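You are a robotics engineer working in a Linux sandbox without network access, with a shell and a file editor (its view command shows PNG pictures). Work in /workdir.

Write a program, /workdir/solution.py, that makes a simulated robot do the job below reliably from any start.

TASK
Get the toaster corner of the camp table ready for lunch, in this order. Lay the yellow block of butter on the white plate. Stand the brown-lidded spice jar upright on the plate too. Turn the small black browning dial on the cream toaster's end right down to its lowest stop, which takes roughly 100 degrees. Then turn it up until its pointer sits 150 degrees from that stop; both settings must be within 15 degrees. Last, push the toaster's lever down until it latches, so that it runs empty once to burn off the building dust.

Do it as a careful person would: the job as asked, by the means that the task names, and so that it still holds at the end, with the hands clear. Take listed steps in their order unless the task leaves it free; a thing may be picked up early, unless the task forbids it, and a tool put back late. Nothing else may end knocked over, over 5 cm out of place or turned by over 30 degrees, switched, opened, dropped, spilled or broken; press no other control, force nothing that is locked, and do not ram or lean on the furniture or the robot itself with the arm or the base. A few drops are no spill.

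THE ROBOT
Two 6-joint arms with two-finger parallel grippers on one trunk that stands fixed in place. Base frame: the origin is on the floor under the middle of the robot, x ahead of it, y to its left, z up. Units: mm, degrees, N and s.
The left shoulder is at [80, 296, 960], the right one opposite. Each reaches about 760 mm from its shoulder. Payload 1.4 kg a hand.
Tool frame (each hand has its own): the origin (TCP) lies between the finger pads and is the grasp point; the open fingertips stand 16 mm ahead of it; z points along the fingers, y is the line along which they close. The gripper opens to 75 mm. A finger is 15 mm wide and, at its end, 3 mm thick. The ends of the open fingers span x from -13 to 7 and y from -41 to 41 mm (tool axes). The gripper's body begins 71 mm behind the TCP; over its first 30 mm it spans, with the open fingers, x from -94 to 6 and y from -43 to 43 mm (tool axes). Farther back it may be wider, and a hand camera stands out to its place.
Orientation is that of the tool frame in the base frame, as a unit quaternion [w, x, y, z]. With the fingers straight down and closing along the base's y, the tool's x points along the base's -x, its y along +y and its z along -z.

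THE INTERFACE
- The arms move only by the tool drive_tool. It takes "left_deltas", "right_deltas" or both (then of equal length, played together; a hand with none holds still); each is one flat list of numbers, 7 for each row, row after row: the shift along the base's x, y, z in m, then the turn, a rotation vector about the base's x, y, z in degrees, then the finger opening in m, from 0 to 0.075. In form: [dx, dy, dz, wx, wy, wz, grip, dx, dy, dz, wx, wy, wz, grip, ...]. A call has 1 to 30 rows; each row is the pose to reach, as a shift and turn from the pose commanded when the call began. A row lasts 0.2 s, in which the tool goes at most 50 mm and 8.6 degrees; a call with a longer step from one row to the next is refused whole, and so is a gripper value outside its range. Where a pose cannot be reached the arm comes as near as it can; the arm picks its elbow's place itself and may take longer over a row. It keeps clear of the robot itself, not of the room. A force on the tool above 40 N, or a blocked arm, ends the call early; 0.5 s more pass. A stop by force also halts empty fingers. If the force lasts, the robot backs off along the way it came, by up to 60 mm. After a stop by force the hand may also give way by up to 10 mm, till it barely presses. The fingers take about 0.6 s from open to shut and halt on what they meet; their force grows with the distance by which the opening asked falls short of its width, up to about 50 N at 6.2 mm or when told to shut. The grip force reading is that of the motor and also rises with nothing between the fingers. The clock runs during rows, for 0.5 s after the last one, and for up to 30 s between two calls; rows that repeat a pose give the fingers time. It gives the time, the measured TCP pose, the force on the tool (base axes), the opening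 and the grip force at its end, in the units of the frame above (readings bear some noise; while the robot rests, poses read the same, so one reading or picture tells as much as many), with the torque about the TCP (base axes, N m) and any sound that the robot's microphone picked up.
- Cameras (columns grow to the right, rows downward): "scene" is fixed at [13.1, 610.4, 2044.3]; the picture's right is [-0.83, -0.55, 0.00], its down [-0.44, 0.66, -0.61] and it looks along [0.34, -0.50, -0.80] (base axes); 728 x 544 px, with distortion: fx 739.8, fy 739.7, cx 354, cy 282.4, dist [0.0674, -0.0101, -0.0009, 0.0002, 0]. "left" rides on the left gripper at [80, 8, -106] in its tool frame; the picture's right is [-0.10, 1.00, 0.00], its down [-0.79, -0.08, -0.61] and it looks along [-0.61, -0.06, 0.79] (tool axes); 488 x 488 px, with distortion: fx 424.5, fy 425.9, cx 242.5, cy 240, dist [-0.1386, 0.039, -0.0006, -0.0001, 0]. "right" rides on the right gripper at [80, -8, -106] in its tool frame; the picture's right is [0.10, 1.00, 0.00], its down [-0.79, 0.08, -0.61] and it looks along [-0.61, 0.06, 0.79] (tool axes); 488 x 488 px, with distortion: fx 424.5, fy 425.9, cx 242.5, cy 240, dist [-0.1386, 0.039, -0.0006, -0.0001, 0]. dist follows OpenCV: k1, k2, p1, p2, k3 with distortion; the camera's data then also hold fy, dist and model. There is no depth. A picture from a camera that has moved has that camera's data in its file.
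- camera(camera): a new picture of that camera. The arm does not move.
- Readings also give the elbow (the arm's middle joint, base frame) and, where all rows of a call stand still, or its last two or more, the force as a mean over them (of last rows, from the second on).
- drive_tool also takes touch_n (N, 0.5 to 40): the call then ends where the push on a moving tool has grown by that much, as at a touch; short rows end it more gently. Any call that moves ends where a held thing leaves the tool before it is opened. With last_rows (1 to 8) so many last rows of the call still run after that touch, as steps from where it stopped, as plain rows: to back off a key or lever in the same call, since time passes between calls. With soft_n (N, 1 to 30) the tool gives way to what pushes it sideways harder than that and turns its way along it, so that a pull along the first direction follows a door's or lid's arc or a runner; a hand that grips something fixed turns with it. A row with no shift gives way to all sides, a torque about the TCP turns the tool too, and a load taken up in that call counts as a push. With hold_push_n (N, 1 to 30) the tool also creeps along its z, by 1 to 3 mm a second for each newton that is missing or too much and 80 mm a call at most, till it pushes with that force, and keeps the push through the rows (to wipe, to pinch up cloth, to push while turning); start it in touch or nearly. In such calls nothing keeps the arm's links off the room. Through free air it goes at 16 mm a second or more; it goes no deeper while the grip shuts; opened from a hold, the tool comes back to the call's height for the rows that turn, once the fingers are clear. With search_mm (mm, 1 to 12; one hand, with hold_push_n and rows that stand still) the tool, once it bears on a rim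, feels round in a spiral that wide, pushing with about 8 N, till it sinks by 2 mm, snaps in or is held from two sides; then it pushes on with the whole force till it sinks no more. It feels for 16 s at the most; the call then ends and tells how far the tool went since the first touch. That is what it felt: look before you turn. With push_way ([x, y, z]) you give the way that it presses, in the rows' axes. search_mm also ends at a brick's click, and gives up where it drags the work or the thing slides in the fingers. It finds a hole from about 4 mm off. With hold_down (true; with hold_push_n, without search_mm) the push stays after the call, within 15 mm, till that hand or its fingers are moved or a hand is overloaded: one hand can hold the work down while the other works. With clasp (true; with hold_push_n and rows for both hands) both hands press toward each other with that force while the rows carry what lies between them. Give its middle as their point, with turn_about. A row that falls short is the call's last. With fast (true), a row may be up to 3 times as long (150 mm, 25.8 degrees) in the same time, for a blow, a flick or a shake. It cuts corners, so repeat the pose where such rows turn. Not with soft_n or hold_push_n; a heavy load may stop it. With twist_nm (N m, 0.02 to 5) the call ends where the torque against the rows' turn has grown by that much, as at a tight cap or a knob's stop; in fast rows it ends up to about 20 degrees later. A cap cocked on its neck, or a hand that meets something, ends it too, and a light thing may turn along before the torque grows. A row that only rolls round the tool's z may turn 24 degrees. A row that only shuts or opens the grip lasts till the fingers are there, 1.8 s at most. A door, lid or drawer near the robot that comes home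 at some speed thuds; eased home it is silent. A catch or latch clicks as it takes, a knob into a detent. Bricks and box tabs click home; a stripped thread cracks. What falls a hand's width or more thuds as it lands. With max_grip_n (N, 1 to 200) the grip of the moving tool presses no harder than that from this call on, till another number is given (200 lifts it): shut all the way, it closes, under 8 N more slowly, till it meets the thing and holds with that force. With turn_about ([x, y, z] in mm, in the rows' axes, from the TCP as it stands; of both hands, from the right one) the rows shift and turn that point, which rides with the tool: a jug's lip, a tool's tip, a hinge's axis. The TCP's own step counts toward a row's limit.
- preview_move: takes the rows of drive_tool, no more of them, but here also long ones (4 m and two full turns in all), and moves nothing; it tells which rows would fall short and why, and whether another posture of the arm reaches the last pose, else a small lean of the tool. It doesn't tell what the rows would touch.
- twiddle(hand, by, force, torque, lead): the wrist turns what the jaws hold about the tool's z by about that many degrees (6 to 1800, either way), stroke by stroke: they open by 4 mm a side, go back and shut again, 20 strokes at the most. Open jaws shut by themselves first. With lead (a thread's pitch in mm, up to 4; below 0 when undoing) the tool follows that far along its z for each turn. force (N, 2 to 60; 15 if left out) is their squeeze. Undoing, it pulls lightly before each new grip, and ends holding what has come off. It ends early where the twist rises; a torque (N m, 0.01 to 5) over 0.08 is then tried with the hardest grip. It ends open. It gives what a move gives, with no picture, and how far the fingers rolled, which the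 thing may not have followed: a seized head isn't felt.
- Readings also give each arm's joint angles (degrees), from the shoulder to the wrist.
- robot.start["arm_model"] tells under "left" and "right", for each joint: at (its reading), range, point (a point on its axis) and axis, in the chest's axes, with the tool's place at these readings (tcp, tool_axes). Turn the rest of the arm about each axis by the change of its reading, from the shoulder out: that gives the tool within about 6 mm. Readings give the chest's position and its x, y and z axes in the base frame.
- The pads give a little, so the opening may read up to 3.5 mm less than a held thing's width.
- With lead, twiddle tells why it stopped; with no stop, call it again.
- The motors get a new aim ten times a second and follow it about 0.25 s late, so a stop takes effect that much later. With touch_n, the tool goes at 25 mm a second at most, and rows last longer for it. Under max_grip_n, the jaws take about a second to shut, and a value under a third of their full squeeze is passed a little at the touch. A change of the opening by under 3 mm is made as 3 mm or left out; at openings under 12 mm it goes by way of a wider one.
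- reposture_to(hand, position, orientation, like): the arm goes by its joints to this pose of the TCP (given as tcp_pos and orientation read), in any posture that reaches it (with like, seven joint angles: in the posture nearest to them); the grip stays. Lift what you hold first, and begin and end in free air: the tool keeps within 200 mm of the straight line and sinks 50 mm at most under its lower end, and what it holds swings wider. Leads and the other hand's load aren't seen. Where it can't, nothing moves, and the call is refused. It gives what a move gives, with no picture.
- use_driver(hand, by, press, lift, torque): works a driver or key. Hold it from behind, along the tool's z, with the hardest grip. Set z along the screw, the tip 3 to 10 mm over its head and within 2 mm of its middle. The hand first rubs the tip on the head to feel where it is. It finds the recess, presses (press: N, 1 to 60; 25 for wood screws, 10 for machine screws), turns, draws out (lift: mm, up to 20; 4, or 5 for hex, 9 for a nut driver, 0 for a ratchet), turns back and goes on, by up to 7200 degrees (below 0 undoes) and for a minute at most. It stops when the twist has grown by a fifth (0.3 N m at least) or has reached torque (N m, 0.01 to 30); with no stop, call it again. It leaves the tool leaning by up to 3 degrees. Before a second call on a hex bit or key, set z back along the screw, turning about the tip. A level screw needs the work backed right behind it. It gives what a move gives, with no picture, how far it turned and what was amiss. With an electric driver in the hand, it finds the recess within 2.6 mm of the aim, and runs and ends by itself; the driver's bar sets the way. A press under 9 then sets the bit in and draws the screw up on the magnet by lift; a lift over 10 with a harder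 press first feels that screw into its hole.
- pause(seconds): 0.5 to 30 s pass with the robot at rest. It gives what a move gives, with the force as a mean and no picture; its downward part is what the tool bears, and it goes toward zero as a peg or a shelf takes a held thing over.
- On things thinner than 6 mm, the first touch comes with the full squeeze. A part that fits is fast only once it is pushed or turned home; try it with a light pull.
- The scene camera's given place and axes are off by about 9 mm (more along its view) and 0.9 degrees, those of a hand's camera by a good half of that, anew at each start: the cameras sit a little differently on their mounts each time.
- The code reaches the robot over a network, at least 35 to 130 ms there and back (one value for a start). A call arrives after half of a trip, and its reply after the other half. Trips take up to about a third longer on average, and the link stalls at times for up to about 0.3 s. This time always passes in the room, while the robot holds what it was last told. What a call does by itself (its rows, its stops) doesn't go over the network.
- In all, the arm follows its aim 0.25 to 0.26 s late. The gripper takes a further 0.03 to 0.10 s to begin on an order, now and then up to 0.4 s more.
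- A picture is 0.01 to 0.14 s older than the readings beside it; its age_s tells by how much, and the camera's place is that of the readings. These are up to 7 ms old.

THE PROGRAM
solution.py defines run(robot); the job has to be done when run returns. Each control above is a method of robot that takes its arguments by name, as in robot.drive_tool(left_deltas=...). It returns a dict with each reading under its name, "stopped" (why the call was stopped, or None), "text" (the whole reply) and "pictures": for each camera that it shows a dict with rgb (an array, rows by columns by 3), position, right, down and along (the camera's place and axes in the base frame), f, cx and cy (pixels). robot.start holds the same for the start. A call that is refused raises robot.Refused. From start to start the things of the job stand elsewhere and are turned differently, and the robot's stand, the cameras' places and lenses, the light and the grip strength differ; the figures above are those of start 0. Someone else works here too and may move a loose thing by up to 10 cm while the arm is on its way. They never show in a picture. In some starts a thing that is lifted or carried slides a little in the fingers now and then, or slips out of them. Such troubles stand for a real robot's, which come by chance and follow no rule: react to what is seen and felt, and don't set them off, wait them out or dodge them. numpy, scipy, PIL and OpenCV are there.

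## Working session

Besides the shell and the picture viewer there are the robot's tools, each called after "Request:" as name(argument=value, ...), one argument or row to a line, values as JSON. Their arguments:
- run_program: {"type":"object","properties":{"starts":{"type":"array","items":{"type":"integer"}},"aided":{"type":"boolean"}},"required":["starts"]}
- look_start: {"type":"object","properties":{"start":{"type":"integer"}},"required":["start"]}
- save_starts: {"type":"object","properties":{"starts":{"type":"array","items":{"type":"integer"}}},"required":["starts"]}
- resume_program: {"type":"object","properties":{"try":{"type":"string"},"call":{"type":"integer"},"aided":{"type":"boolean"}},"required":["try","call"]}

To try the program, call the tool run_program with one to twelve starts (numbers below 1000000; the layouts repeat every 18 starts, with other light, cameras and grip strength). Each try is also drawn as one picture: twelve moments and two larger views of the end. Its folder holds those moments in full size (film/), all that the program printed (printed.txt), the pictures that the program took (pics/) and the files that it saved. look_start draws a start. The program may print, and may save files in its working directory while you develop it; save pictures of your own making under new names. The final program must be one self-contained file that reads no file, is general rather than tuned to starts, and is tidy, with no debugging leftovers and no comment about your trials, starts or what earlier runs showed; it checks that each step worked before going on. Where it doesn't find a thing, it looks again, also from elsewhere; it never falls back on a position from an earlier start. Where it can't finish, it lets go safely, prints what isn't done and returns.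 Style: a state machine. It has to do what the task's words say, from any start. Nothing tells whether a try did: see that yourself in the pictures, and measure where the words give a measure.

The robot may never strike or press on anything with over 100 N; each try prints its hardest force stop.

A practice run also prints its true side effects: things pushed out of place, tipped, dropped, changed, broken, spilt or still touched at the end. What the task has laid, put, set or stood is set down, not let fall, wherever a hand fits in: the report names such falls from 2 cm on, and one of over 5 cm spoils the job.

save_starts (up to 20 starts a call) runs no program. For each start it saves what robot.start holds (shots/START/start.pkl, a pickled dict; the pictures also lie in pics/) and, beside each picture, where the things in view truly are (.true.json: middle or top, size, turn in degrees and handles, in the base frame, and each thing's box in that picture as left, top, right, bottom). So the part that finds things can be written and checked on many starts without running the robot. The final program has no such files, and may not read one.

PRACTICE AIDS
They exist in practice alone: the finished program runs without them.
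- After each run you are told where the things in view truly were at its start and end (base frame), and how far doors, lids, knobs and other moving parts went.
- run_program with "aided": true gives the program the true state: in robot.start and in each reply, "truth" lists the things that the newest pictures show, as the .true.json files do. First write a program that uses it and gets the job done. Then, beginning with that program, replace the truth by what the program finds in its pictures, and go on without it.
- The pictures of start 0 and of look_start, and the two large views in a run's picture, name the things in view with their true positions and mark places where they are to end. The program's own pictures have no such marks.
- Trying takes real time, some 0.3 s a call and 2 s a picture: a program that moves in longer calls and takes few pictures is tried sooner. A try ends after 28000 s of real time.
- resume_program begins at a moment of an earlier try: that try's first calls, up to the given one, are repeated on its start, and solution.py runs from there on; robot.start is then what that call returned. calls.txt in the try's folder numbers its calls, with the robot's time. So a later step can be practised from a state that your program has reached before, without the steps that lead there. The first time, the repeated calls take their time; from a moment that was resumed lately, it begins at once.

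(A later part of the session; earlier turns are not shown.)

```bash
cd /workdir; cat src/10_head.py src/20_vision.py
```

```text
"""Gets the toaster corner ready: butter and spice jar onto the plate, dial set, lever latched.

The scene camera tells roughly where things are. The hand cameras, calibrated on their own
fingertips, guide the last stretch of each move. Units are mm and degrees, in the base frame.
"""
from contextlib import suppress
from dataclasses import dataclass
from enum import Enum, auto
from functools import cached_property
from itertools import product

import cv2
import numpy as np
from scipy.spatial.transform import Rotation

# ---------------------------------------------------------------------------- geometry

X, Y, Z = np.eye(3)
norm = np.linalg.norm


def turn(vector):
    """The rotation matrix of a rotation vector in degrees; also of a stack of them."""
    vector = np.array(vector, float)
    matrices = Rotation.from_rotvec(vector.reshape(-1, 3), degrees=True).as_matrix()
    return matrices.reshape(vector.shape + (3,))


def turn_vector(matrix):
    return Rotation.from_matrix(np.array(matrix)).as_rotvec(degrees=True)


def about(axis, angle):
    return turn(np.multiply.outer(angle, axis))


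def wrap(angle, period=360.0):
    return (angle + period / 2) % period - period / 2


def bearing(vector):
    return np.degrees(np.arctan2(vector[..., 1], vector[..., 0]))


def lattice(*ranges):
    """All points of a grid, from one list of values for each axis."""
    return np.stack(np.meshgrid(*ranges, indexing="ij"), -1).reshape(-1, len(ranges)).astype(float)


def span(reach, step):
    return np.arange(-(reach // step), reach // step + 1) * step


class Pose:
    """A rigid frame, or a stack of them."""

    def __init__(self, p=(0, 0, 0), R=np.eye(3)):
        shape = np.broadcast_shapes(np.shape(p)[:-1], np.shape(R)[:-2])
        self.p, self.R = p + np.zeros(shape + (3,)), R + np.zeros(shape + (3, 3))

    def __call__(self, points):
        return np.asarray(points) @ self.R.swapaxes(-1, -2) + self.p[..., None, :]

    def __mul__(self, other):
        return Pose((self.R @ other.p[..., None])[..., 0] + self.p, self.R @ other.R)

    def __getitem__(self, index):
        index = index if isinstance(index, tuple) else (index,)
        return Pose(self.p[(*index, slice(None))], self.R[(*index, slice(None), slice(None))])

    def inverse(self):
        return Pose(R=self.R.swapaxes(-1, -2)) * Pose(-self.p)

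    def shifted(self, shift):
        return Pose(self.p + shift, self.R)

    def backed(self, distance):
        """Drawn back along its own z."""
        return self.shifted(-distance * self.R[..., 2])

    def nudged(self, step):
        """Shifted by step[:3] and turned about its own origin by step[3:]."""
        return Pose(self.p + step[..., :3], turn(step[..., 3:]) @ self.R)

    def step_to(self, other):
        return np.concatenate([other.p - self.p, turn_vector(other.R @ self.R.swapaxes(-1, -2))], -1)

    @property
    def yaw(self):
        return bearing(self.R[..., 0])


def line(*poses, pace=15.0):
    """Poses along straight legs through the given ones, about pace mm or pace / 5 degrees apart."""
    legs = []
    for start, end in zip(poses, poses[1:]):
        step = start.step_to(end)
        count = int(max(norm(step[:3]), 5 * norm(step[3:])) / pace) + 1
        legs.append(start.nudged(np.linspace(step / count, step, count)))
    return Pose(np.vstack([leg.p for leg in legs]), np.vstack([leg.R for leg in legs]))


def pointing(heading, pitch):
    """The hand's orientation with the fingers pitched down from level and closing sideways."""
    return about(Z, heading) @ about(Y, np.add(pitch, 90.0))


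def box(low, high, bevel=0.0):
    """The corners of a box, with its edges bevelled."""
    low, high = np.array(low, float), np.array(high, float)
    insets = bevel * (1 - np.eye(3)) if bevel else [np.zeros(3)]
    return np.array([c for d in insets for c in product(*zip(low + d, high - d))])


def drum(axis, rings, centre=(0, 0, 0), count=28):
    """Points on a round body about a coordinate axis; rings are (place on the axis, radius)."""
    a = np.arange(count) * 2 * np.pi / count
    points = np.vstack([np.c_[np.full(count, h), r * np.cos(a), r * np.sin(a)] for h, r in rings])
    return np.roll(points, axis, axis=1) + centre


@dataclass(frozen=True)
class Solid:
    """A box from low to high; with two coordinates, a ring about z from (radius, z) to (radius, z)."""
    low: tuple
    high: tuple
    rounding: float = 0.0

    def distance(self, points):
        if len(self.low) == 2:
            points = np.stack([np.hypot(points[..., 0], points[..., 1]), points[..., 2]], -1)
        gaps = np.maximum(self.low - points, points - self.high) + self.rounding
        return norm(np.maximum(gaps, 0), axis=-1) + np.minimum(gaps.max(-1), 0) - self.rounding


# ---------------------------------------------------------------------------- the things

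@dataclass(frozen=True, eq=False)
class Model:
    """Convex parts that stand out from their surroundings in one of a View's colour maps."""
    parts: list
    colour: str
    contrast: float     # a clear edge has at least this step in the colour map
    margin: float       # how far inside and outside the outline the coarse search looks
    agreement: tuple = (0.65, 0.65)     # the share of the outline in sight that must lie on edges, near and far

    @cached_property
    def middle(self):
        return np.vstack(self.parts).mean(0)


@dataclass(frozen=True, eq=False)
class Thing:
    """Its frame has z up and its origin on the table: under its middle, or under the toaster's dial."""
    name: str
    model: Model
    solids: list
    yaws: tuple = (0,)          # the turns that look different
    grips: Pose = None          # the ways to hold it
    width: float = 0.0          # between the fingers
    squeeze: float = 0.0        # N
    skim: float = 0.0           # how high it is carried over the bare table
    skin: np.ndarray = None     # points on its surface that must clear other things
    marking: str = "bright"     # the colour map in which a slide between the fingers shows


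TABLE_Z = 880.0
WORK_LOW, WORK_HIGH = (280.0, -340.0), (780.0, 340.0)
WELL_HEIGHT, WELL_RADIUS = 6.0, 75.0
PLATE_PROFILE = (80, 92, 126, 127), (WELL_HEIGHT, 16, 24, 0)    # its height at these distances from its middle
DIAL = Pose((0, 0, 38))
DIAL_DEPTH, DIAL_WIDTH = 10.3, 23.0
LEVER_KNOB = Solid((-27.3, 13.5, 152.4), (-5.0, 46.5, 162.0))
LEVER_TRAVEL = 76.0

PANEL_PARTS = [drum(0, [(-DIAL_DEPTH, 10.2), (1 - DIAL_DEPTH, 11.2), (0, 11.5)], DIAL.p),
               drum(0, [(-3.7, 5.6), (-3, 6.3), (0, 6.3)], DIAL.p + 60 * Y),
               box((-1.1, 26.5, 72.3), (-1, 33.5, 150))]
LEVER_PART = box(LEVER_KNOB.low, LEVER_KNOB.high, bevel=1.8)
SLOT_PARTS = [box((51.2, y, 189.9), (216.5, y + 30, 190)) for y in (-12.6, 43.2)]
TOASTER_END = Model(PANEL_PARTS + [LEVER_PART], "dark", 0.3, 3.0)
PANEL = Model(PANEL_PARTS, "dark", 0.3, 3.0)

CASE = Solid((0, -55, -30), (270, 115, 190), rounding=28.0)
MICROWAVE = Solid((-275, 350, 0), (200, 900, 278))
MICROWAVE_CONTROLS = Solid((-320, 385, 50), (-270, 900, 230))
COUNTER = Solid((-330, -1500, -400), (600, -290, 35))
TABLE_EDGE = -275.0     # from the toaster's end
LID = drum(2, [(85.5, 18.6), (101, 18.6), (102.5, 17.2)])
JAR_SKIN = drum(2, [(height, 21.5) for height in (0, 25, 50, 75, 103)], count=12)
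LYING = Pose((-94, 0, 21.5), about(Y, 90.0))    # the jar's frame in that of the fallen jar, which is under its lid


def grips_at(places, headings, pitches):
    place, heading, pitch = lattice(range(len(places)), headings, pitches).T
    return Pose(np.array(places, float)[place.astype(int)], pointing(heading, pitch))


LYING_GRIPS = grips_at([(-37, 0, 25)], [*span(20, 10), *(180 + span(20, 10))], (40, 45, 50, 55, 60, 70))
TABLE = Thing("table", None, [Solid((-300, -1000, -400), (600, 1000, 0))])
FURNITURE = Thing("furniture", None, [MICROWAVE, MICROWAVE_CONTROLS, COUNTER])
TOASTER = Thing("toaster", Model(SLOT_PARTS + [LEVER_PART], "dark", 0.5, 5.0, (0.5, 0.5)), [CASE], yaws=(-6, 0, 6))
LEVER = Thing("lever", Model([LEVER_PART], "dark", 0.3, 3.0), [LEVER_KNOB])
PLATE = Thing("plate", Model([drum(2, [(23, 134), (25, 134)], count=72)], "bright", 0.06, 6.0, (0.4, 0.4)),
              [Solid((-100, 0), (100, WELL_HEIGHT)), Solid((84, 0), (135, 18)), Solid((105, 0), (135, 25))])
BUTTER = Thing("butter", Model([box((-50, -27.5, 0), (50, 27.5, 36), bevel=2.2)], "yellow", 0.12, 5.0, (0.4, 0.4)),
               [Solid((-50, -27.5, 0), (50, 27.5, 36))], yaws=tuple(range(0, 180, 10)),
               grips=grips_at([(x, 0, 25) for x in (-9, 0, 9)], (-10, 0, 10, 170, 180, 190),
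                              (40, 45, 50, 57, 65, 75, 87)),
               width=55.0, squeeze=5.0, skim=20.0, skin=lattice(span(50, 25), span(27.5, 27.5), (0, 36)),
               marking="yellow")
JAR = Thing("jar", Model([LID], "brown", 0.12, 4.0, (0.45, 0.7)), [Solid((-21.5, 0), (21.5, 103))],
            grips=grips_at([(0, 0, 50), (0, 0, 58)], range(0, 360, 15), (30, 35, 40, 50, 60, 75)),
            width=43.0, squeeze=25.0, skim=5.0, skin=JAR_SKIN)
FALLEN_JAR = Thing("fallen jar", Model([LYING(LID)], "brown", 0.12, 4.0, (0.35, 0.45)),
                   [Solid((-94, -21.5, 0), (9, 21.5, 43), rounding=10.0)], yaws=tuple(range(0, 180, 20)),
                   grips=LYING_GRIPS[LYING_GRIPS.R[:, 0, 2] < 0.6],     # from lower down its body hides its lid
                   width=43.0, squeeze=25.0, skim=20.0, skin=LYING(JAR_SKIN))
JARS = JAR, FALLEN_JAR

# Points of a finger in the tool frame, as (x, distance from the pad's face, z).
FINGERTIP = [(7, 0, 16), (7, 2.8, 16), (-4.1, 0, 16), (-4.1, 2.8, 16), (5.6, 0, -6), (5.6, 8, -6), (-22.3, 0, -6)]
FINGER_ROOT = [(6, 0, -3), (6, 8, -3), (-21, 0, -3), (-97, 0, -49), (-97, 0, -86), (7, 0, -86), (7, 30, -62)]


def finger_pair(points, opening):
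    return [(np.array(points, float) + opening / 2 * Y) * [1, side, 1] for side in (1, -1)]


# ---------------------------------------------------------------------------- seeing

ROUGHLY = (30, 30, 10, 0.7, 0.7, 15)    # how far a fit may shift and turn a thing that lies on the table


def sample(image, pixels):
    """The image's values at rows of sub-pixel places; nan outside it."""
    return cv2.remap(image, np.asarray(pixels, np.float32), None, cv2.INTER_LINEAR,
                     borderMode=cv2.BORDER_CONSTANT, borderValue=np.nan)


def camera_of(picture):
    u, _, vt = np.linalg.svd(np.c_[picture["right"], picture["down"], picture["along"]])
    return Pose(picture["position"], u @ vt)


class View:
    """One picture, seen from a camera pose and balanced on a given white or else on the table top."""

    def __init__(self, picture, camera, white=None):
        self.camera = camera
        self.focal = np.array([picture["f"], picture.get("fy", picture["f"])])
        self.centre = np.array([picture["cx"], picture["cy"]])
        self.lens = picture.get("dist", np.zeros(5))
        rgb = cv2.GaussianBlur(np.asarray(picture["rgb"], np.float32), (0, 0), 0.7)
        self.white = self._table_colour(rgb) if white is None else white
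        self.rgb = rgb / self.white
        self.hidden = np.zeros(rgb.shape[:2], np.uint8)

    def project(self, points):
        q = (points - self.camera.p) @ self.camera.R
        depth = np.maximum(q[..., 2], 1.0)
        x, y = q[..., 0] / depth, q[..., 1] / depth
        r2 = np.minimum(x * x + y * y, 1.5)
        k1, k2, p1, p2, k3 = self.lens
        gain = 1 + r2 * (k1 + r2 * (k2 + r2 * k3))
        return np.stack([x * gain + 2 * p1 * x * y + p2 * (r2 + 2 * x * x),
                         y * gain + 2 * p2 * x * y + p1 * (r2 + 2 * y * y)], -1) * self.focal + self.centre

    def _table_colour(self, rgb):
        spots = self.project(lattice(np.arange(380, 900, 6), np.arange(-270, 270, 6), [TABLE_Z]))
        spots = spots[((spots > 0) & (spots < np.array(rgb.shape[1::-1]) - 1)).all(1)].astype(int)
        for colours in (rgb[spots[:, 1], spots[:, 0]], rgb[::4, ::4].reshape(-1, 3)):
            pale = colours[(colours.min(1) > 0.62 * colours.max(1)) & (colours.mean(1) > 90)]
            if len(pale) > 300:
                level = pale.mean(1, keepdims=True)
                return np.median(pale / level, axis=0) * np.median(level)
        return np.full(3, 170, np.float32)

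    def hide(self, bodies):
        """Leaves what lies behind these convex bodies out of all fits."""
        for points in bodies:
            hull = cv2.convexHull(self.project(points).astype(np.int32))
            cv2.fillConvexPoly(self.hidden, hull, 1)
            cv2.polylines(self.hidden, [hull], True, 1, 5)

    @cached_property
    def colours(self):
        r, g, b = cv2.split(self.rgb)
        return {"bright": (r + g + b) / 3, "dark": -(r + g + b) / 3, "brown": 1.6 * (r - g - 0.15 * b),
                "yellow": (g - b - abs(r - g)) / (np.maximum(r, g) + 0.15)}

    def colour(self, name):
        return np.where(self.hidden, np.nan, self.colours[name]).astype(np.float32)

    def outline(self, model, pose, spacing):
        """Points along the model's silhouette, in its own frame, and their outward normals in the picture."""
        points, tangents = [], []
        for part in model.parts:
            pixels = self.project(pose(part))
            first = cv2.convexHull(pixels.astype(np.float32), returnPoints=False)[:, 0]
            second = np.roll(first, -1)
            marks = np.r_[0, np.cumsum(norm(pixels[second] - pixels[first], axis=1) + 1e-6)]
            count = int(np.clip(marks[-1] / spacing, 16, 600 / spacing))
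            places = np.interp((np.arange(count) + 0.5) * marks[-1] / count, marks, np.arange(len(marks)))
            side = places.astype(int)
            tangents.append(part[second[side]] - part[first[side]])
            points.append(part[first[side]] + tangents[-1] * (places - side)[:, None])
        points, tangents = np.vstack(points), np.vstack(tangents)
        run = self.project(pose(points + 0.01 * tangents)) - self.project(pose(points))
        return points, run[:, ::-1] * [1, -1] / (norm(run, axis=1, keepdims=True) + 1e-9)

    def search(self, model, places, turns):
        """The pose, of all places and turns, whose outline shows the most contrast."""
        image, best, best_score = self.colour(model.colour), None, 0.0
        for R in turns:
            points, normals = self.outline(model, Pose(np.median(places, axis=0), R), 8.0)
            outward = model.margin * normals @ self.camera.R.T[:2]
            inside, outside = (sample(image, self.project(places[:, None] + points @ R.T + way * outward))
                               for way in (-1, 1))
            scores = np.nan_to_num(np.clip((inside - outside) / model.contrast, -1, 1.3)).mean(1)
            if scores.max() > best_score:
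                best, best_score = Pose(places[scores.argmax()], R), scores.max()
        return best

    def edges(self, model, pose, reach):
        """Outline points in sight, their normals, and how far out the nearest clear edge lies (nan: none)."""
        points, normals = self.outline(model, pose, 3.0)
        offsets = span(reach + 2, 0.5)
        rays = self.project(pose(points))[:, None] + normals[:, None] * offsets[:, None]
        profiles = sample(self.colour(model.colour), rays)
        in_sight = np.isfinite(profiles).all(1)
        steps, offsets = (profiles[:, :-6] - profiles[:, 6:])[in_sight], offsets[3:-3]
        crests = (steps[:, 1:-1] >= np.maximum(steps[:, :-2], steps[:, 2:])) * steps[:, 1:-1]
        peak = 1 + (crests * (1 - 0.5 * (offsets[1:-1] / reach) ** 2)).argmax(1)
        before, at, after = (steps[np.arange(len(steps)), peak + k] for k in (-1, 0, 1))
        clear = (at > 0.4 * model.contrast) & (at >= before) & (at >= after)
        distance = offsets[peak] + 0.25 * (before - after) / np.minimum(before - 2 * at + after, -1e-6)
        return points[in_sight], normals[in_sight], np.where(clear, distance, np.nan)

    def fit(self, model, prior, leeway):
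        """Draws the outline onto the edges; leeway is how far each of six freedoms may stray from prior."""
        scale = self.focal[0] / norm(prior.p - self.camera.p)
        stiffness, step = (1.5 / np.array(leeway, float)) ** 2, np.zeros(6)
        for reach in np.round(np.linspace(max(1.5 * model.margin * scale, 4), 3, 6)):
            points, normals, distance = self.edges(model, prior.nudged(step), reach)
            clear = np.isfinite(distance)
            points, normals = points[clear], normals[clear]
            targets = self.project(prior.nudged(step)(points)) + normals * distance[clear, None]
            for _ in range(3):
                trials = prior.nudged(step + 0.01 * np.eye(7, 6, -1))
                offs = ((self.project(trials(points)) - targets) * normals).sum(-1)
                slopes = (offs[1:] - offs[0]) / 0.01
                weighted = slopes / (1 + (3 * offs[0] / reach) ** 2)
                step -= np.linalg.solve(weighted @ slopes.T + np.diag(stiffness), weighted @ offs[0] + stiffness * step)
        return prior.nudged(step)

    def match(self, model, pose):
        """The share of the outline that is in sight, and the share of that which lies on edges."""
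        distance = self.edges(model, pose, 3.0)[2]
        return len(distance) / len(self.outline(model, pose, 3.0)[0]), (abs(distance) < 1.5).sum() / (len(distance) + 1)

    def confirm(self, model, rough, leeway, in_sight):
        """The model's fitted pose, or None unless enough of its outline is in sight and lies on edges."""
        pose = self.fit(model, rough, leeway)
        seen, matched = self.match(model, pose)
        needed = np.interp(norm(pose.p - self.camera.p), (200, 400), model.agreement) + 0.3 * (1 - seen)
        return pose if seen >= in_sight and matched >= needed else None

    def find_near(self, model, expected, reach, leeway=ROUGHLY, yaws=(0,)):
        """Looks for the model within reach of where it is expected, across the line of sight."""
        across = span(reach, max(0.7 * model.margin, reach / 25))
        places = expected.p + lattice(across, across, [0]) @ self.camera.R.T
        rough = self.search(model, places, about(Z, yaws) @ expected.R)
        return rough and self.confirm(model, rough, leeway, 0.35)

    def find_on_table(self, thing, leeway=ROUGHLY):
        """Looks for a thing all over the table; its pose is as the fit gives it, not set on the table."""
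        places = lattice(*(np.arange(low, high, 5) for low, high in zip(WORK_LOW, WORK_HIGH)), [TABLE_Z])
        if thing.grips:
            tint = cv2.dilate(self.colours[thing.model.colour], np.ones((7, 7)))
            places = places[sample(tint, self.project(places + thing.model.middle)[None])[0] > thing.model.contrast]
        rough = self.search(thing.model, places, about(Z, thing.yaws)) if len(places) else None
        if rough and thing is FALLEN_JAR:
            rough, leeway = self.turned_to_body(rough), (*leeway[:5], 2)
        return rough and self.confirm(thing.model, rough, leeway, 0.45)

    def turned_to_body(self, pose):
        """The fallen jar's pose turned about its lid until its glass body covers the most edges."""
        edges = cv2.morphologyEx(self.colours["bright"], cv2.MORPH_GRADIENT, np.ones((3, 3)))
        edges = cv2.morphologyEx(np.where(self.hidden, 0, edges.clip(0, 0.18)), cv2.MORPH_CLOSE, np.ones((5, 5)))
        edges = cv2.GaussianBlur(edges, (0, 0), 3 * self.focal[0] / norm(pose.p - self.camera.p))
        body = LYING(drum(2, [(height, 17) for height in range(2, 80, 6)], count=8))
        poses = Pose(pose.p, about(Z, np.arange(0, 360, 2)))
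        return poses[np.nan_to_num(sample(edges, self.project(poses(body)))).mean(1).argmax()]

    def slid_to(self, height, model, pose):
        """The pose moved along the line of sight until it stands upright at this height."""
        ray = pose([model.middle])[0] - self.camera.p
        middle = self.camera.p + ray * (height + model.middle[2] - self.camera.p[2]) / ray[2]
        upright = about(Z, pose.yaw)
        return Pose(middle - upright @ model.middle, upright)

    def pointer(self, toaster):
        """The angle of the dial's white mark, clockwise from the top as seen from outside, or None."""
        angles = np.arange(0, 360, 2.0)
        mark = lattice([-DIAL_DEPTH], (-0.5, 0, 0.5), np.arange(4.0, 9.0, 0.5))
        spots = (toaster * DIAL * Pose(R=about(X, angles)))(mark)
        levels = np.nan_to_num(sample(self.colour("bright"), self.project(spots))).mean(1)
        floor = np.median(levels)
        if levels.max() - floor < 0.15:
            return None
        near = abs(wrap(angles - angles[levels.argmax()])) < 25
        weights = near * np.maximum(levels - (levels.max() + floor) / 2, 0)
        return bearing(weights @ about(Z, angles)[..., 0])
```

```bash
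cd /workdir; cat src/30_arm.py src/40_plan.py
```

```text
# ---------------------------------------------------------------------------- the arms

SIDES = {"right": 1.0, "left": -1.0}
JOINT_RANGES = np.array([[-148, 173], [-88, 118], [2, 175], [-88, 88], [2, 178], [-110, 110]])
UPPER_ARM, FOREARM, FOREARM_BEND, WRIST_LINK = 264.0, 252.2, 13.76, 74.0
WRIST_TO_TCP = Pose((44, 0, 166.3))
JOINT_PLAY = np.array([0.17, 0.7, 0.5, 0.42, 0.27, 0.25])   # how far friction lets a joint trail its aim
ELBOW_JERK = 0.8        # the elbow sticks, then slips by about this much
PARKED = np.array([0, -40, 128, 76, 90, 0.0])
LOOKOUT = np.array([0, -40, 104, 84, 90, 0.0])
WIDE = 75.0
EMPTY_GAP = 20.0        # fingers closer than this hold neither the butter nor the jar
ROOM_GOOD, ROOM_ENOUGH = 11.0, 25.0

# The right hand with its camera as spheres in the tool frame: x, y, z, radius. The left one is its mirror image.
HAND = np.vstack([np.c_[lattice((-80, -44, -8), span(30, 30), [-80]), np.full(9, 15)],
                  np.c_[lattice([-44], [0], (-110, -140, -170, -195)), np.full(4, 31)],
                  [(85, -8, -115, 16), (55, -6, -117, 9), (25, -4, -117, 9)]])
# A finger's surface as (x, distance from the pad's face, z), from the tip back.
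FINGER_SKIN = np.array([(7, 1.5, 16), (-4, 1.5, 16), (6, 0, -6), (6, 8, -6), (-22, 0, -6),
                        (6, 0, -30), (6, 16, -30), (-22, 12, -30), (-42, 0, -28), (-70, 0, -43), (-96, 0, -48),
                        *lattice((6, -20, -45, -70, -95), [23], (-50, -66))])
# Toward its tip a finger is placed more exactly than the rest of the arm, so its clearance counts for more.
FINGER_WEIGHTS = np.interp(FINGER_SKIN[:, 2], (-50, -6), (1.2, 2.5))
CONTACT_LAG = 16.0      # a hand that falls behind its aim by this much more has met something


def shoulder_of(side):
    return np.array([60, -300 * side, 960])


def links(side, joints):
    """The frames of the elbow, the forearm's end, the wrist centre and the TCP."""
    q1, q2, q3, q4, q5, q6 = np.moveaxis(joints, -1, 0)
    shoulder = Pose(shoulder_of(side), about(Z, side * q1)) * Pose(20 * X, about(Y, q2 - 90))
    elbow = shoulder * Pose(UPPER_ARM * X, about(Y, q3 - FOREARM_BEND))
    forearm = elbow * Pose(FOREARM * X, about(Y, q4 + FOREARM_BEND))
    wrist = forearm * Pose(WRIST_LINK * X)
    hand = wrist * Pose(R=pointing(side * (90 - q5), 0) @ about(Z, side * q6))
    return elbow, forearm, wrist, hand * WRIST_TO_TCP


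def forward(side, joints):
    return links(side, joints)[-1]


def solve(side, tcp):
    """The joint angles for TCP poses, and how much reach is to spare (below zero: out of reach)."""
    wrist = (tcp * WRIST_TO_TCP.inverse()).p - shoulder_of(side)
    heading = bearing(wrist)
    R = about(Z, -heading) @ tcp.R
    pitch = np.arctan2(-R[..., 2, 2], R[..., 0, 2])
    swing = np.degrees(np.arcsin(np.clip(R[..., 1, 2], -1, 1)))
    roll = bearing((about(Y, -90.0) @ about(Z, -swing) @ about(Y, -np.degrees(pitch)) @ R)[..., 0])
    out = np.hypot(wrist[..., 0], wrist[..., 1]) - 20 - WRIST_LINK * np.cos(pitch)
    down = -wrist[..., 2] - WRIST_LINK * np.sin(pitch)
    stretch = np.hypot(out, down)
    bend = np.arccos(np.clip((stretch ** 2 - UPPER_ARM ** 2 - FOREARM ** 2) / (2 * UPPER_ARM * FOREARM), -1, 1))
    lift = np.arctan2(down, out) - np.arctan2(FOREARM * np.sin(bend), UPPER_ARM + FOREARM * np.cos(bend))
    lift, bend, pitch = np.degrees([lift, bend, pitch])
    joints = np.stack([side * heading, lift + 90, bend + FOREARM_BEND, pitch - lift - bend - FOREARM_BEND,
                       90 - side * swing, side * roll], -1)
    to_stops = np.minimum(joints - JOINT_RANGES[:, 0], JOINT_RANGES[:, 1] - joints).min(-1)
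    return joints, np.minimum(UPPER_ARM + FOREARM - stretch, 3 * to_stops)


def joint_line(*stops):
    legs = [np.linspace(a, b, int(np.ceil(abs(b - a).sum() / 4.5)) + 1)[1:] for a, b in zip(stops, stops[1:])]
    return np.vstack([*legs, stops[-1]])


def spheres(side, joints):
    """The arm and hand without the fingers, as centres and radii."""
    elbow, forearm, wrist, tcp = links(side, joints)
    centres = [elbow(lattice(np.linspace(0, FOREARM, 7), [0], [0])), forearm([40 * X]),
               wrist([0 * Z, 35 * Z, 70 * Z]), tcp(HAND[:, :3] * [1, side, 1])]
    return np.concatenate(centres, -2), np.r_[np.full(7, 42), np.full(4, 34), HAND[:, 3]]


def distance_to(world, points):
    """From each point to the nearest solid of the things in the world, a dict of their poses."""
    nearest = np.full(points.shape[:-1], np.inf)
    for thing, pose in world.items():
        local = (points - pose.p) @ pose.R
        for solid in thing.solids:
            nearest = np.minimum(nearest, solid.distance(local))
    return nearest


class Trouble(Exception):
    """A step went wrong; the state machine decides how to go on."""


class Arm:
    """One arm. Its methods take true poses; error is what the cameras found the readings to be off by."""

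    def __init__(self, robot, name):
        self.robot, self.name, self.side = robot, name, SIDES[name]
        self.error = np.zeros(6)
        self.opening = WIDE
        self.slack = np.zeros(6)        # where each joint's aim stands within its play
        self._take(robot.start)
        self.aim = self.joints
        self.given_mount = self.read.inverse() * camera_of(robot.start["pictures"][name])
        self.mount = None               # the camera's pose in the tool frame, once found
        self.white = None               # the table's colour in this camera's first, wide view

    def _take(self, reply):
        self.reply = reply
        w, x, y, z = reply[f"{self.name}_orientation"]
        self.read = Pose(reply[f"{self.name}_tcp_pos"], Rotation.from_quat([x, y, z, w]).as_matrix())

    @property
    def joints(self):
        return solve(self.side, self.read)[0]

    @property
    def strain(self):
        """How far the joints' aims lie beyond them, apart from their play: the mark of a load."""
        return self.aim - self.joints - self.slack

    @property
    def lag(self):
        """The same strain, as the shift and turn of the hand."""
        return self.read.step_to(forward(self.side, self.aim - self.slack))

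    @property
    def pose(self):
        return self.read.nudged(self.error)

    @property
    def gap(self):
        return self.reply[f"{self.name}_opening"]

    def solve(self, poses):
        return solve(self.side, poses.nudged(-self.error))

    def room(self, joints, world, opening=WIDE, tips=True):
        """The clearance of the arm from the world at these joint angles, with or without the fingertips."""
        centres, radii = spheres(self.side, joints)
        first = 0 if tips else 2
        fingers = forward(self.side, joints).nudged(self.error)(np.vstack(finger_pair(FINGER_SKIN[first:], opening)))
        return np.minimum((distance_to(world, centres + self.error[:3]) - radii).min(-1),
                          (np.tile(FINGER_WEIGHTS[first:], 2) * distance_to(world, fingers)).min(-1))

    def rate(self, poses, world, opening=WIDE, tips=True, doubt=0.0):
        """For a stack of poses, the lesser of the reach to spare and the clearance beyond doubt."""
        joints, rating = self.solve(poses)
        within = rating > 0
        if within.any():
            rating[within] = np.minimum(rating[within], self.room(joints[within], world, opening, tips) - doubt)
        return np.minimum(rating, ROOM_ENOUGH)

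    def follow(self, path, more_strain=0.0, **options):
        """Drives the joints along a path, leading each by its play, its strain and any more that is foreseen."""
        path = np.atleast_2d(path)
        slacks, slack = [], self.slack
        for step in np.diff(path, axis=0, prepend=[self.joints]):
            slack = np.clip(slack + 6 * step, -JOINT_PLAY, JOINT_PLAY)
            slacks.append(slack)
        aims = path + slacks + self.strain + more_strain
        for first in range(0, len(path), 30):
            rows = forward(self.side, self.aim).step_to(forward(self.side, aims[first:first + 30]))
            rows = np.c_[rows[:, :3] / 1000, rows[:, 3:], np.full(len(rows), self.opening / 1000)]
            self._take(self.robot.drive_tool(**{f"{self.name}_deltas": rows.ravel().tolist()}, **options))
            if self.reply["stopped"]:
                self.aim, self.slack = self.joints, np.zeros(6)
                raise Trouble(f"the {self.name} arm was stopped: {self.reply['stopped']}")
            self.aim, self.slack = aims[first + len(rows) - 1], slacks[first + len(rows) - 1]

    def glide(self, *poses, pace=15.0, **options):
        """Moves the hand along straight legs."""
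        joints, spare = self.solve(line(self.pose, *poses, pace=pace))
        if spare[-1] < 0:
            raise Trouble(f"the {self.name} arm cannot reach there")
        self.follow(joints, **options)

    def settle(self, pose, within=3.0, most_lag=CONTACT_LAG, **options):
        """Goes to a pose and corrects until the readings agree with it, sparing the elbow small steps."""
        free = self.lag
        for _ in range(4):
            off = self.pose.step_to(pose)
            if norm(off[:3]) < within and norm(off[3:]) < 3:
                return
            if norm(off) > 10 or abs(self.solve(pose)[0] - self.joints)[2] > ELBOW_JERK:
                self.glide(pose, **options)
            else:
                slopes = self.read.step_to(forward(self.side, self.joints + 0.01 * np.diag([1, 1, 0, 1, 1, 1]))) / 0.01
                self.follow(self.joints + np.linalg.lstsq(slopes.T, off, rcond=0.01)[0])
            if norm((self.lag - free)[:3]) > most_lag:
                raise Trouble(f"the {self.name} hand has met something")

    def back_off(self, distance):
        """Stops pressing and draws the empty hand back along its fingers and a little up, if it can."""
        joints, spare = self.solve(line(self.pose, self.pose.backed(distance).shifted(10 * Z), pace=10.0))
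        path = np.vstack([[self.joints] * 2, joints if spare.min() > 0 else self.joints])
        self.follow(path, more_strain=-np.outer(np.minimum(np.arange(1, len(path) + 1) / 3, 1), self.strain))

    def set_fingers(self, opening, squeeze=200, **options):
        self.opening = opening
        self.follow([self.joints] * (2 if opening else 8), max_grip_n=squeeze, **options)

    def view(self):
        """A new picture from the hand's camera, with the fingers left out."""
        picture = self.robot.camera(camera=self.name)["pictures"][self.name]
        self.read = camera_of(picture) * self.given_mount.inverse()
        if self.mount is None and self.gap > 60:
            self.mount = self._find_mount(View(picture, self.pose * self.given_mount, self.white))
        view = View(picture, self.pose * (self.mount or self.given_mount), self.white)
        self.white = view.white
        view.hide(self.pose(part) for points in (FINGERTIP, FINGER_ROOT) for part in finger_pair(points, self.gap))
        return view

    def _find_mount(self, view):
        tips = Model(finger_pair(FINGERTIP, self.gap), "dark", 0.25, 1.5)
        places = self.pose.p + lattice(span(15, 1), span(15, 1), span(15, 3)) @ view.camera.R.T
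        hand = view.fit(tips, view.search(tips, places, [self.pose.R]) or self.pose, (4, 4, 4, 0.4, 0.4, 0.4))
        view.hide(hand(part) for part in finger_pair(FINGER_ROOT, self.gap))
        return hand.inverse() * view.camera if view.match(tips, hand)[1] > 0.85 else None

    def imprint(self, colour):
        """The edges across the strip of a new picture that shows what lies between the fingers."""
        view = self.view()
        column = int(view.project(self.pose.p)[0])
        image = cv2.GaussianBlur(view.colours[colour], (0, 0), 3)
        return np.diff(image[:int(0.8 * len(image)), column - 35:column + 35], axis=0)

    def correct(self, seen, true):
        """Takes in that the hand's camera saw a thing at one pose which truly has another."""
        self.error = self.read.step_to(true * seen.inverse() * self.pose)

    def bodies(self):
        """Convex bodies that cover the arm and its fingers."""
        centres, radii = spheres(self.side, self.joints)
        ball = drum(2, [(-1, 0.5), (0, 1.15), (1, 0.5)], count=8)
        return ([centre + self.error[:3] + (radius + 10) * ball for centre, radius in zip(centres, radii)]
                + [self.pose(np.vstack(finger_pair(FINGER_SKIN, self.gap + 10)))])

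    def way(self, start, goal, world):
        """A path of joint angles that keeps about as clear of the world as its ends do, or None."""
        ends = np.array([start, goal])
        start_room, goal_room = self.room(ends, world, self.opening)
        wanted = min(start_room - 2, max(goal_room - 2, 0), ROOM_ENOUGH)
        best, best_room = None, min(wanted, ROOM_GOOD) - 1
        for via in sorted([goal, *self.waypoints(ends)], key=lambda via: abs(ends - via).sum().round(3)):
            path = joint_line(start, via, goal)
            room = self.room(path, world, self.opening).min()
            if room >= wanted:
                return path
            if room > best_room:
                best, best_room = path, room
        return best

    def waypoints(self, ends):
        """Postures that are drawn in, raised or swung to the robot's middle from the ends and middle of a way."""
        out, up = lattice((0, -50, -110, -180), (0, 50, 110)).T
        inner = ends[:, 0].max()
        for joints in (*ends, ends.mean(0), PARKED):
            for heading in {joints[0], inner, inner + 12}:
                tcp = forward(self.side, np.r_[heading, joints[1:]])
                vias, spare = solve(self.side, tcp.shifted(np.c_[out, 0 * out, up] @ about(Z, self.side * heading).T))
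                yield from vias[spare > 10]

    def travel(self, goal, world):
        """Takes the empty hand to these joint angles, clear of the world."""
        path = self.way(self.joints, goal, world)
        if path is None:
            raise Trouble(f"the {self.name} arm finds no clear way")
        self.aim = self.joints + self.slack + np.clip(self.strain, -1, 1)   # a free hand bears no load
        self.follow(path)

# ---------------------------------------------------------------------------- planning

HOVER = 75.0            # how far back from a grip the hand stops to look
CARRY_HEIGHT = 42.0     # of a thing's foot above the table, to cross the plate's rim
TIP_GAP = 1.5           # between the fingertips and the case, at the dial
DIAL_OPENING = 38.0
LEVER_SPOT = np.array([-14.5, 30.0, 162.0])     # where the lever is pressed
BUTTER_OFFSET = 28.0    # from the middle of the plate, to leave room for the jar


def without(world, thing):
    return {other: pose for other, pose in world.items() if other is not thing}


@dataclass
class Transfer:
    """Which arm takes a thing where, with what grip (the hand's pose in the thing's frame)."""
    arm: Arm
    thing: Thing
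    grip: Pose
    goal: Pose
    rating: float               # the least room on the way, or reach to spare
    sequel: "Transfer" = None   # the second leg of a relay


def rating_of(plan):
    return plan.rating if plan else 0.0


def squared(thing, grips):
    """The grips once the closing fingers have turned a long thing square to themselves."""
    skew = 0.0 if thing is JAR else wrap(bearing(grips.R[..., 1]) - 90, 180)
    return Pose(grips.p, about(Z, -skew) @ grips.R)


def raised(thing, poses, height):
    """The poses with the thing's lowest point at this height above the table."""
    return poses.shifted((TABLE_Z + height - poses(thing.skin)[..., 2:].min(-2)) * Z)


def resting(plate, thing, pose):
    """The pose tilted about the thing's seen part, and raised or lowered, until it rests on the table or the plate."""
    pivot = pose([thing.model.middle])[0]
    poses = Pose(pivot, turn(lattice(span(24, 2), span(24, 2), [0]))) * pose.shifted(-pivot)
    points = poses(thing.skin)
    ground = TABLE_Z + np.interp(norm(points[..., :2] - plate.p[:2], axis=-1), *PLATE_PROFILE)
    lifts = (ground - points[..., 2]).max(-1)
    lowest = (points[..., 2].mean(-1) + lifts).argmin()
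    return poses[lowest].shifted(lifts[lowest] * Z)


def edge_risk(world, poses):
    """How much too near the table's front edge these places are for a thing that may topple."""
    return np.maximum(TABLE_EDGE + 150 - (world[TABLE].inverse() * poses).p[..., 0], 0)


def carry_way(arm, world, thing, grip, start, goal):
    """The best way for a held thing: its rating, a part that skims the table, and a raised part up to the goal."""
    rest = without(world, thing)

    def rate(way):
        room = distance_to(without(rest, TABLE), way(thing.skin)).min(-1)
        return np.minimum(arm.rate(way * grip, rest, thing.width), 1.5 * room)

    across = np.cross(Z, goal.p - start.p) / max(norm(goal.p - start.p), 1.0)
    best = -np.inf, None, None
    for aside in (0, 45, -45, 90, -90, 140, -140):
        way = line(start, start, start.nudged(start.step_to(goal) / 2).shifted(aside * across), goal, pace=25.0)
        low = raised(thing, way, thing.skim)
        room = np.minimum.accumulate(rate(low))
        count = (room > np.clip(room[0] - 2, 0, ROOM_GOOD + 4)).sum()
        gate = max(count - 1, 0)
        for height in (thing.skim, CARRY_HEIGHT, 70.0, 130.0):
            high = raised(thing, way[gate:], height)
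            rating = min(rate(high).min(), room[gate] if count else np.inf)
            rating -= 0.02 * abs(aside) + max(0.02 * height, 0.2 * (height - CARRY_HEIGHT))
            if thing is JAR and height > thing.skim:
                rating -= 0.06 * edge_risk(world, high[0])
            if rating > best[0]:
                best = rating, low[:count], high
            if rating > ROOM_GOOD:
                break
        if best[0] > ROOM_ENOUGH - 4:
            break
    return best


def rate_holds(arm, world, poses, grips):
    """For each pose of a thing and each grip, the room that the arm has on its way in."""
    hands = poses[..., None] * grips
    rating = arm.rate(hands, world)
    for back in np.linspace(0, HOVER, 4)[1:]:
        usable = rating > 0
        rating[usable] = np.minimum(rating[usable], arm.rate(hands[usable].backed(back), world, doubt=back / 15))
    return rating


def rate_transfer(plan, world):
    """The least room that a transfer and its sequel leave, from the way in to the way out."""
    arm, thing, start = plan.arm, plan.thing, world[plan.thing]
    hold = squared(thing, plan.grip)
    rating = min(rate_holds(arm, world, start, plan.grip[None])[0],
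                 rate_holds(arm, without(world, thing), plan.goal, hold[None])[0],
                 carry_way(arm, world, thing, hold, start * plan.grip * hold.inverse(), plan.goal)[0] + 4)
    return min(rating, rate_transfer(plan.sequel, {**world, thing: plan.goal})) if plan.sequel else rating


def plan_transfer(arms, world, thing, all_grips, goals, merits, plan_sequel=None):
    """The transfer to one of the goals that leaves the most room, or None; merits rank the goals."""
    if not len(merits):
        return None
    start, options = world[thing], []
    merits = merits - 0.03 * norm(start.step_to(goals)[:, 3:], axis=1)
    for arm in arms:
        pick = rate_holds(arm, world, start, all_grips)
        grips, pick = all_grips[pick > 0], pick[pick > 0]
        if len(pick):
            holds = squared(thing, grips)
            place = rate_holds(arm, without(world, thing), goals, holds)
            rating = np.minimum(pick, place)
            strays = norm(grips.p - thing.grips.p.min(0) * Z, axis=1) + 0.4 * norm(grips.step_to(holds), axis=1)
            bonus = 0.1 * (pick + place) - 0.5 * strays - 3 * grips.R[:, 2, 2] + merits[:, None]
            for k, g in enumerate(np.where(rating > 0, rating + bonus, -np.inf).argmax(1)):
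                if rating[k, g] > 0:
                    options.append((Transfer(arm, thing, grips[g], goals[k], rating[k, g]), bonus[k, g]))
    best, best_score = None, -np.inf
    for plan, bonus in sorted(options, key=lambda option: -option[0].rating - option[1])[:30]:
        needed = max(best_score - bonus, 0)
        if plan.rating > needed:
            plan.rating = rate_transfer(plan, world)
        if plan.rating > needed and plan_sequel:
            plan.sequel = plan_sequel({**world, thing: plan.goal})
            plan.rating = min(plan.rating, rating_of(plan.sequel))
        if plan.rating > needed:
            best, best_score = plan, plan.rating + bonus
            if plan.sequel and plan.rating > ROOM_GOOD + 2:
                break
    return best


def table_goals(world, thing, posture=Pose()):
    """Free poses for a thing on the table, and their merits."""
    x, y, yaw = lattice((-225, -180, -135, -90), range(-190, 111, 50), range(0, 360, 20)).T
    spots = world[TABLE] * Pose(np.c_[x, y, 0 * x], about(Z, yaw)) * posture
    outlines = spots(thing.skin) * [1, 1, 0] + (TABLE_Z + 24) * Z
    spots = spots[distance_to(without(world, thing), outlines).min(-1) > 20]
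    ways = norm(spots.p - world[thing].p, axis=1) + 2 * norm(spots.p - world[PLATE].p, axis=1)
    return spots, -0.015 * ways - (0.0 if thing is BUTTER else 0.06) * edge_risk(world, spots)


def proper_goals(world, thing):
    """Poses where a thing belongs, and their merits: in the plate's well, or for the fallen jar upright."""
    well = world[PLATE].p + WELL_HEIGHT * Z
    if thing is FALLEN_JAR:
        return table_goals(world, thing, LYING.inverse())
    if thing is JAR:
        return Pose(roomiest_spot(world)[0], about(Z, np.arange(0, 360, 15))), np.zeros(24)
    yaw, side = lattice(range(0, 360, 10), (-1, 1)).T
    turns = about(Z, yaw)
    away = side[:, None] * turns[..., 1]
    to_jar = world[JAR].p - well
    return Pose(well + BUTTER_OFFSET * away, turns), -4 * away @ to_jar / max(norm(to_jar), 1.0)


def plan_route(arms, world, thing, goals, merits):
    """A transfer to one of the goals, or to a spot on the table from where it goes on with more room, or None."""
    rest, grips = without(world, thing), thing.grips
    direct = plan_transfer(arms, world, thing, grips, goals, merits)
    if rating_of(direct) > ROOM_GOOD:
        return direct
    spots, nearness = table_goals(world, thing)
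    places = np.array([rate_holds(arm, rest, goals, squared(thing, grips)) for arm in arms])
    onward = np.max([np.minimum(rate_holds(arm, rest, spots, grips), place.max(0)).max(1)
                     for arm, place in zip(arms, places)], axis=0)
    needed = rating_of(direct) + 3
    good, within = onward > needed, places.max((0, 2)) > needed
    relay = plan_transfer(arms, world, thing, grips, spots[good], (0.7 * onward + nearness)[good],
                          lambda world: plan_transfer(arms, world, thing, grips, goals[within], merits[within]))
    return relay if rating_of(relay) > needed else direct


def plan_next(arms, world, thing):
    """The next transfer that gets a thing toward where it belongs, or None. It may take the jar out of the way."""
    goals = proper_goals(world, thing)
    plan = plan_route(arms, world, thing, *goals)
    if thing is not BUTTER or rating_of(plan) > ROOM_GOOD:
        return plan
    needed = rating_of(plan) + 3
    unhindered = plan_route(arms, without(world, JAR), thing, *goals)
    if rating_of(unhindered) < needed:
        return plan
    spots, nearness = table_goals(world, JAR)
    ratings = {place: rate_transfer(unhindered, {**world, JAR: Pose(place)}) for place in set(map(tuple, spots.p))}
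    rating = np.array([ratings[tuple(place)] for place in spots.p])
    clearing = plan_transfer(arms, world, JAR, JAR.grips, spots[rating > needed], (rating + nearness)[rating > needed])
    return clearing if rating_of(clearing) > needed else plan


def plan_look(arms, world, point):
    """An arm and a pose of its hand from which its camera looks down on a point."""
    heading, pitch = lattice(span(60, 15), range(45, 80, 10)).T
    hands = Pose(point, pointing(heading, pitch)) * Pose((35, 0, -150))
    ratings = np.array([arm.rate(hands, world) for arm in arms])
    which, best = np.unravel_index((ratings + 0.2 * pitch - 0.03 * abs(heading - 20)).argmax(), ratings.shape)
    return arms[which], hands[best]


def roomiest_spot(world):
    """The place in the plate's well that is farthest from the butter and the rim, and how far."""
    offsets = lattice(span(56, 4), span(56, 4), [0])
    spots = world[PLATE].p + WELL_HEIGHT * Z + offsets
    free = np.minimum(distance_to({BUTTER: world[BUTTER]}, spots + 15 * Z), WELL_RADIUS - norm(offsets, axis=1))
    return spots[free.argmax()], free.max()


def dial_hold(toaster, tilt, swing):
    """The hand at the dial, tilted off its axis and swung about it, the fingertips just short of the case."""
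    R = pointing(0, tilt)
    hold = Pose((-TIP_GAP, 0, -4) - R @ FINGERTIP[2], R)
    return toaster * DIAL * Pose(R=about(X, swing)) * hold


def plan_strokes(arms, world):
    """The arm, the tilt and the range of swings that turn the dial farthest in one stroke, or None."""
    toaster, swings = world[TOASTER], span(90, 2.5)
    best, best_score = None, 0.0
    for arm, tilt, room in product(arms, range(20, 48, 2), (2, 4, 6, 8, 11)):
        hands = dial_hold(toaster, tilt, swings)
        free = np.minimum(arm.rate(hands, world, DIAL_OPENING, tips=False), arm.solve(hands)[1] / 2) > room
        for run in np.split(swings[free], np.flatnonzero(np.diff(swings[free]) > 3) + 1):
            score = np.interp(np.ptp(run), (12, 24, 45), (0, 20, 27)) + room - 0.1 * tilt if len(run) > 5 else 0.0
            if score > best_score:
                best, best_score = (arm, tilt, run[0], run[-1]), score
    return best


def plan_push(arms, world):
    """The arm, its pose for a look at the toaster's end and that with its fingertips on the lever, or None."""
    toaster = world[TOASTER]
    heading, pitch = lattice(span(40, 5), np.arange(5, 41, 2.5)).T
    R = pointing(heading, pitch)
    hands = toaster * Pose(LEVER_SPOT - R @ FINGERTIP[0], R)
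    forearm = WRIST_TO_TCP.shifted(WRIST_LINK * Z)
    looks = hands.shifted(8 * Z) * forearm.inverse() * Pose(R=about(Y, 20.0)) * forearm
    ways = hands[:, None].shifted(np.outer(np.linspace(-LEVER_TRAVEL, 8, 5), Z))
    ratings = np.array([np.minimum(arm.rate(ways, without(world, LEVER), 0.0, tips=False).min(1),
                                   arm.rate(looks, world, doubt=5.0)) for arm in arms])
    which, best = np.unravel_index((ratings - 0.1 * abs(heading) + 0.2 * pitch).argmax(), ratings.shape)
    return (arms[which], looks[best], hands[best]) if ratings[which, best] > 0 else None
```

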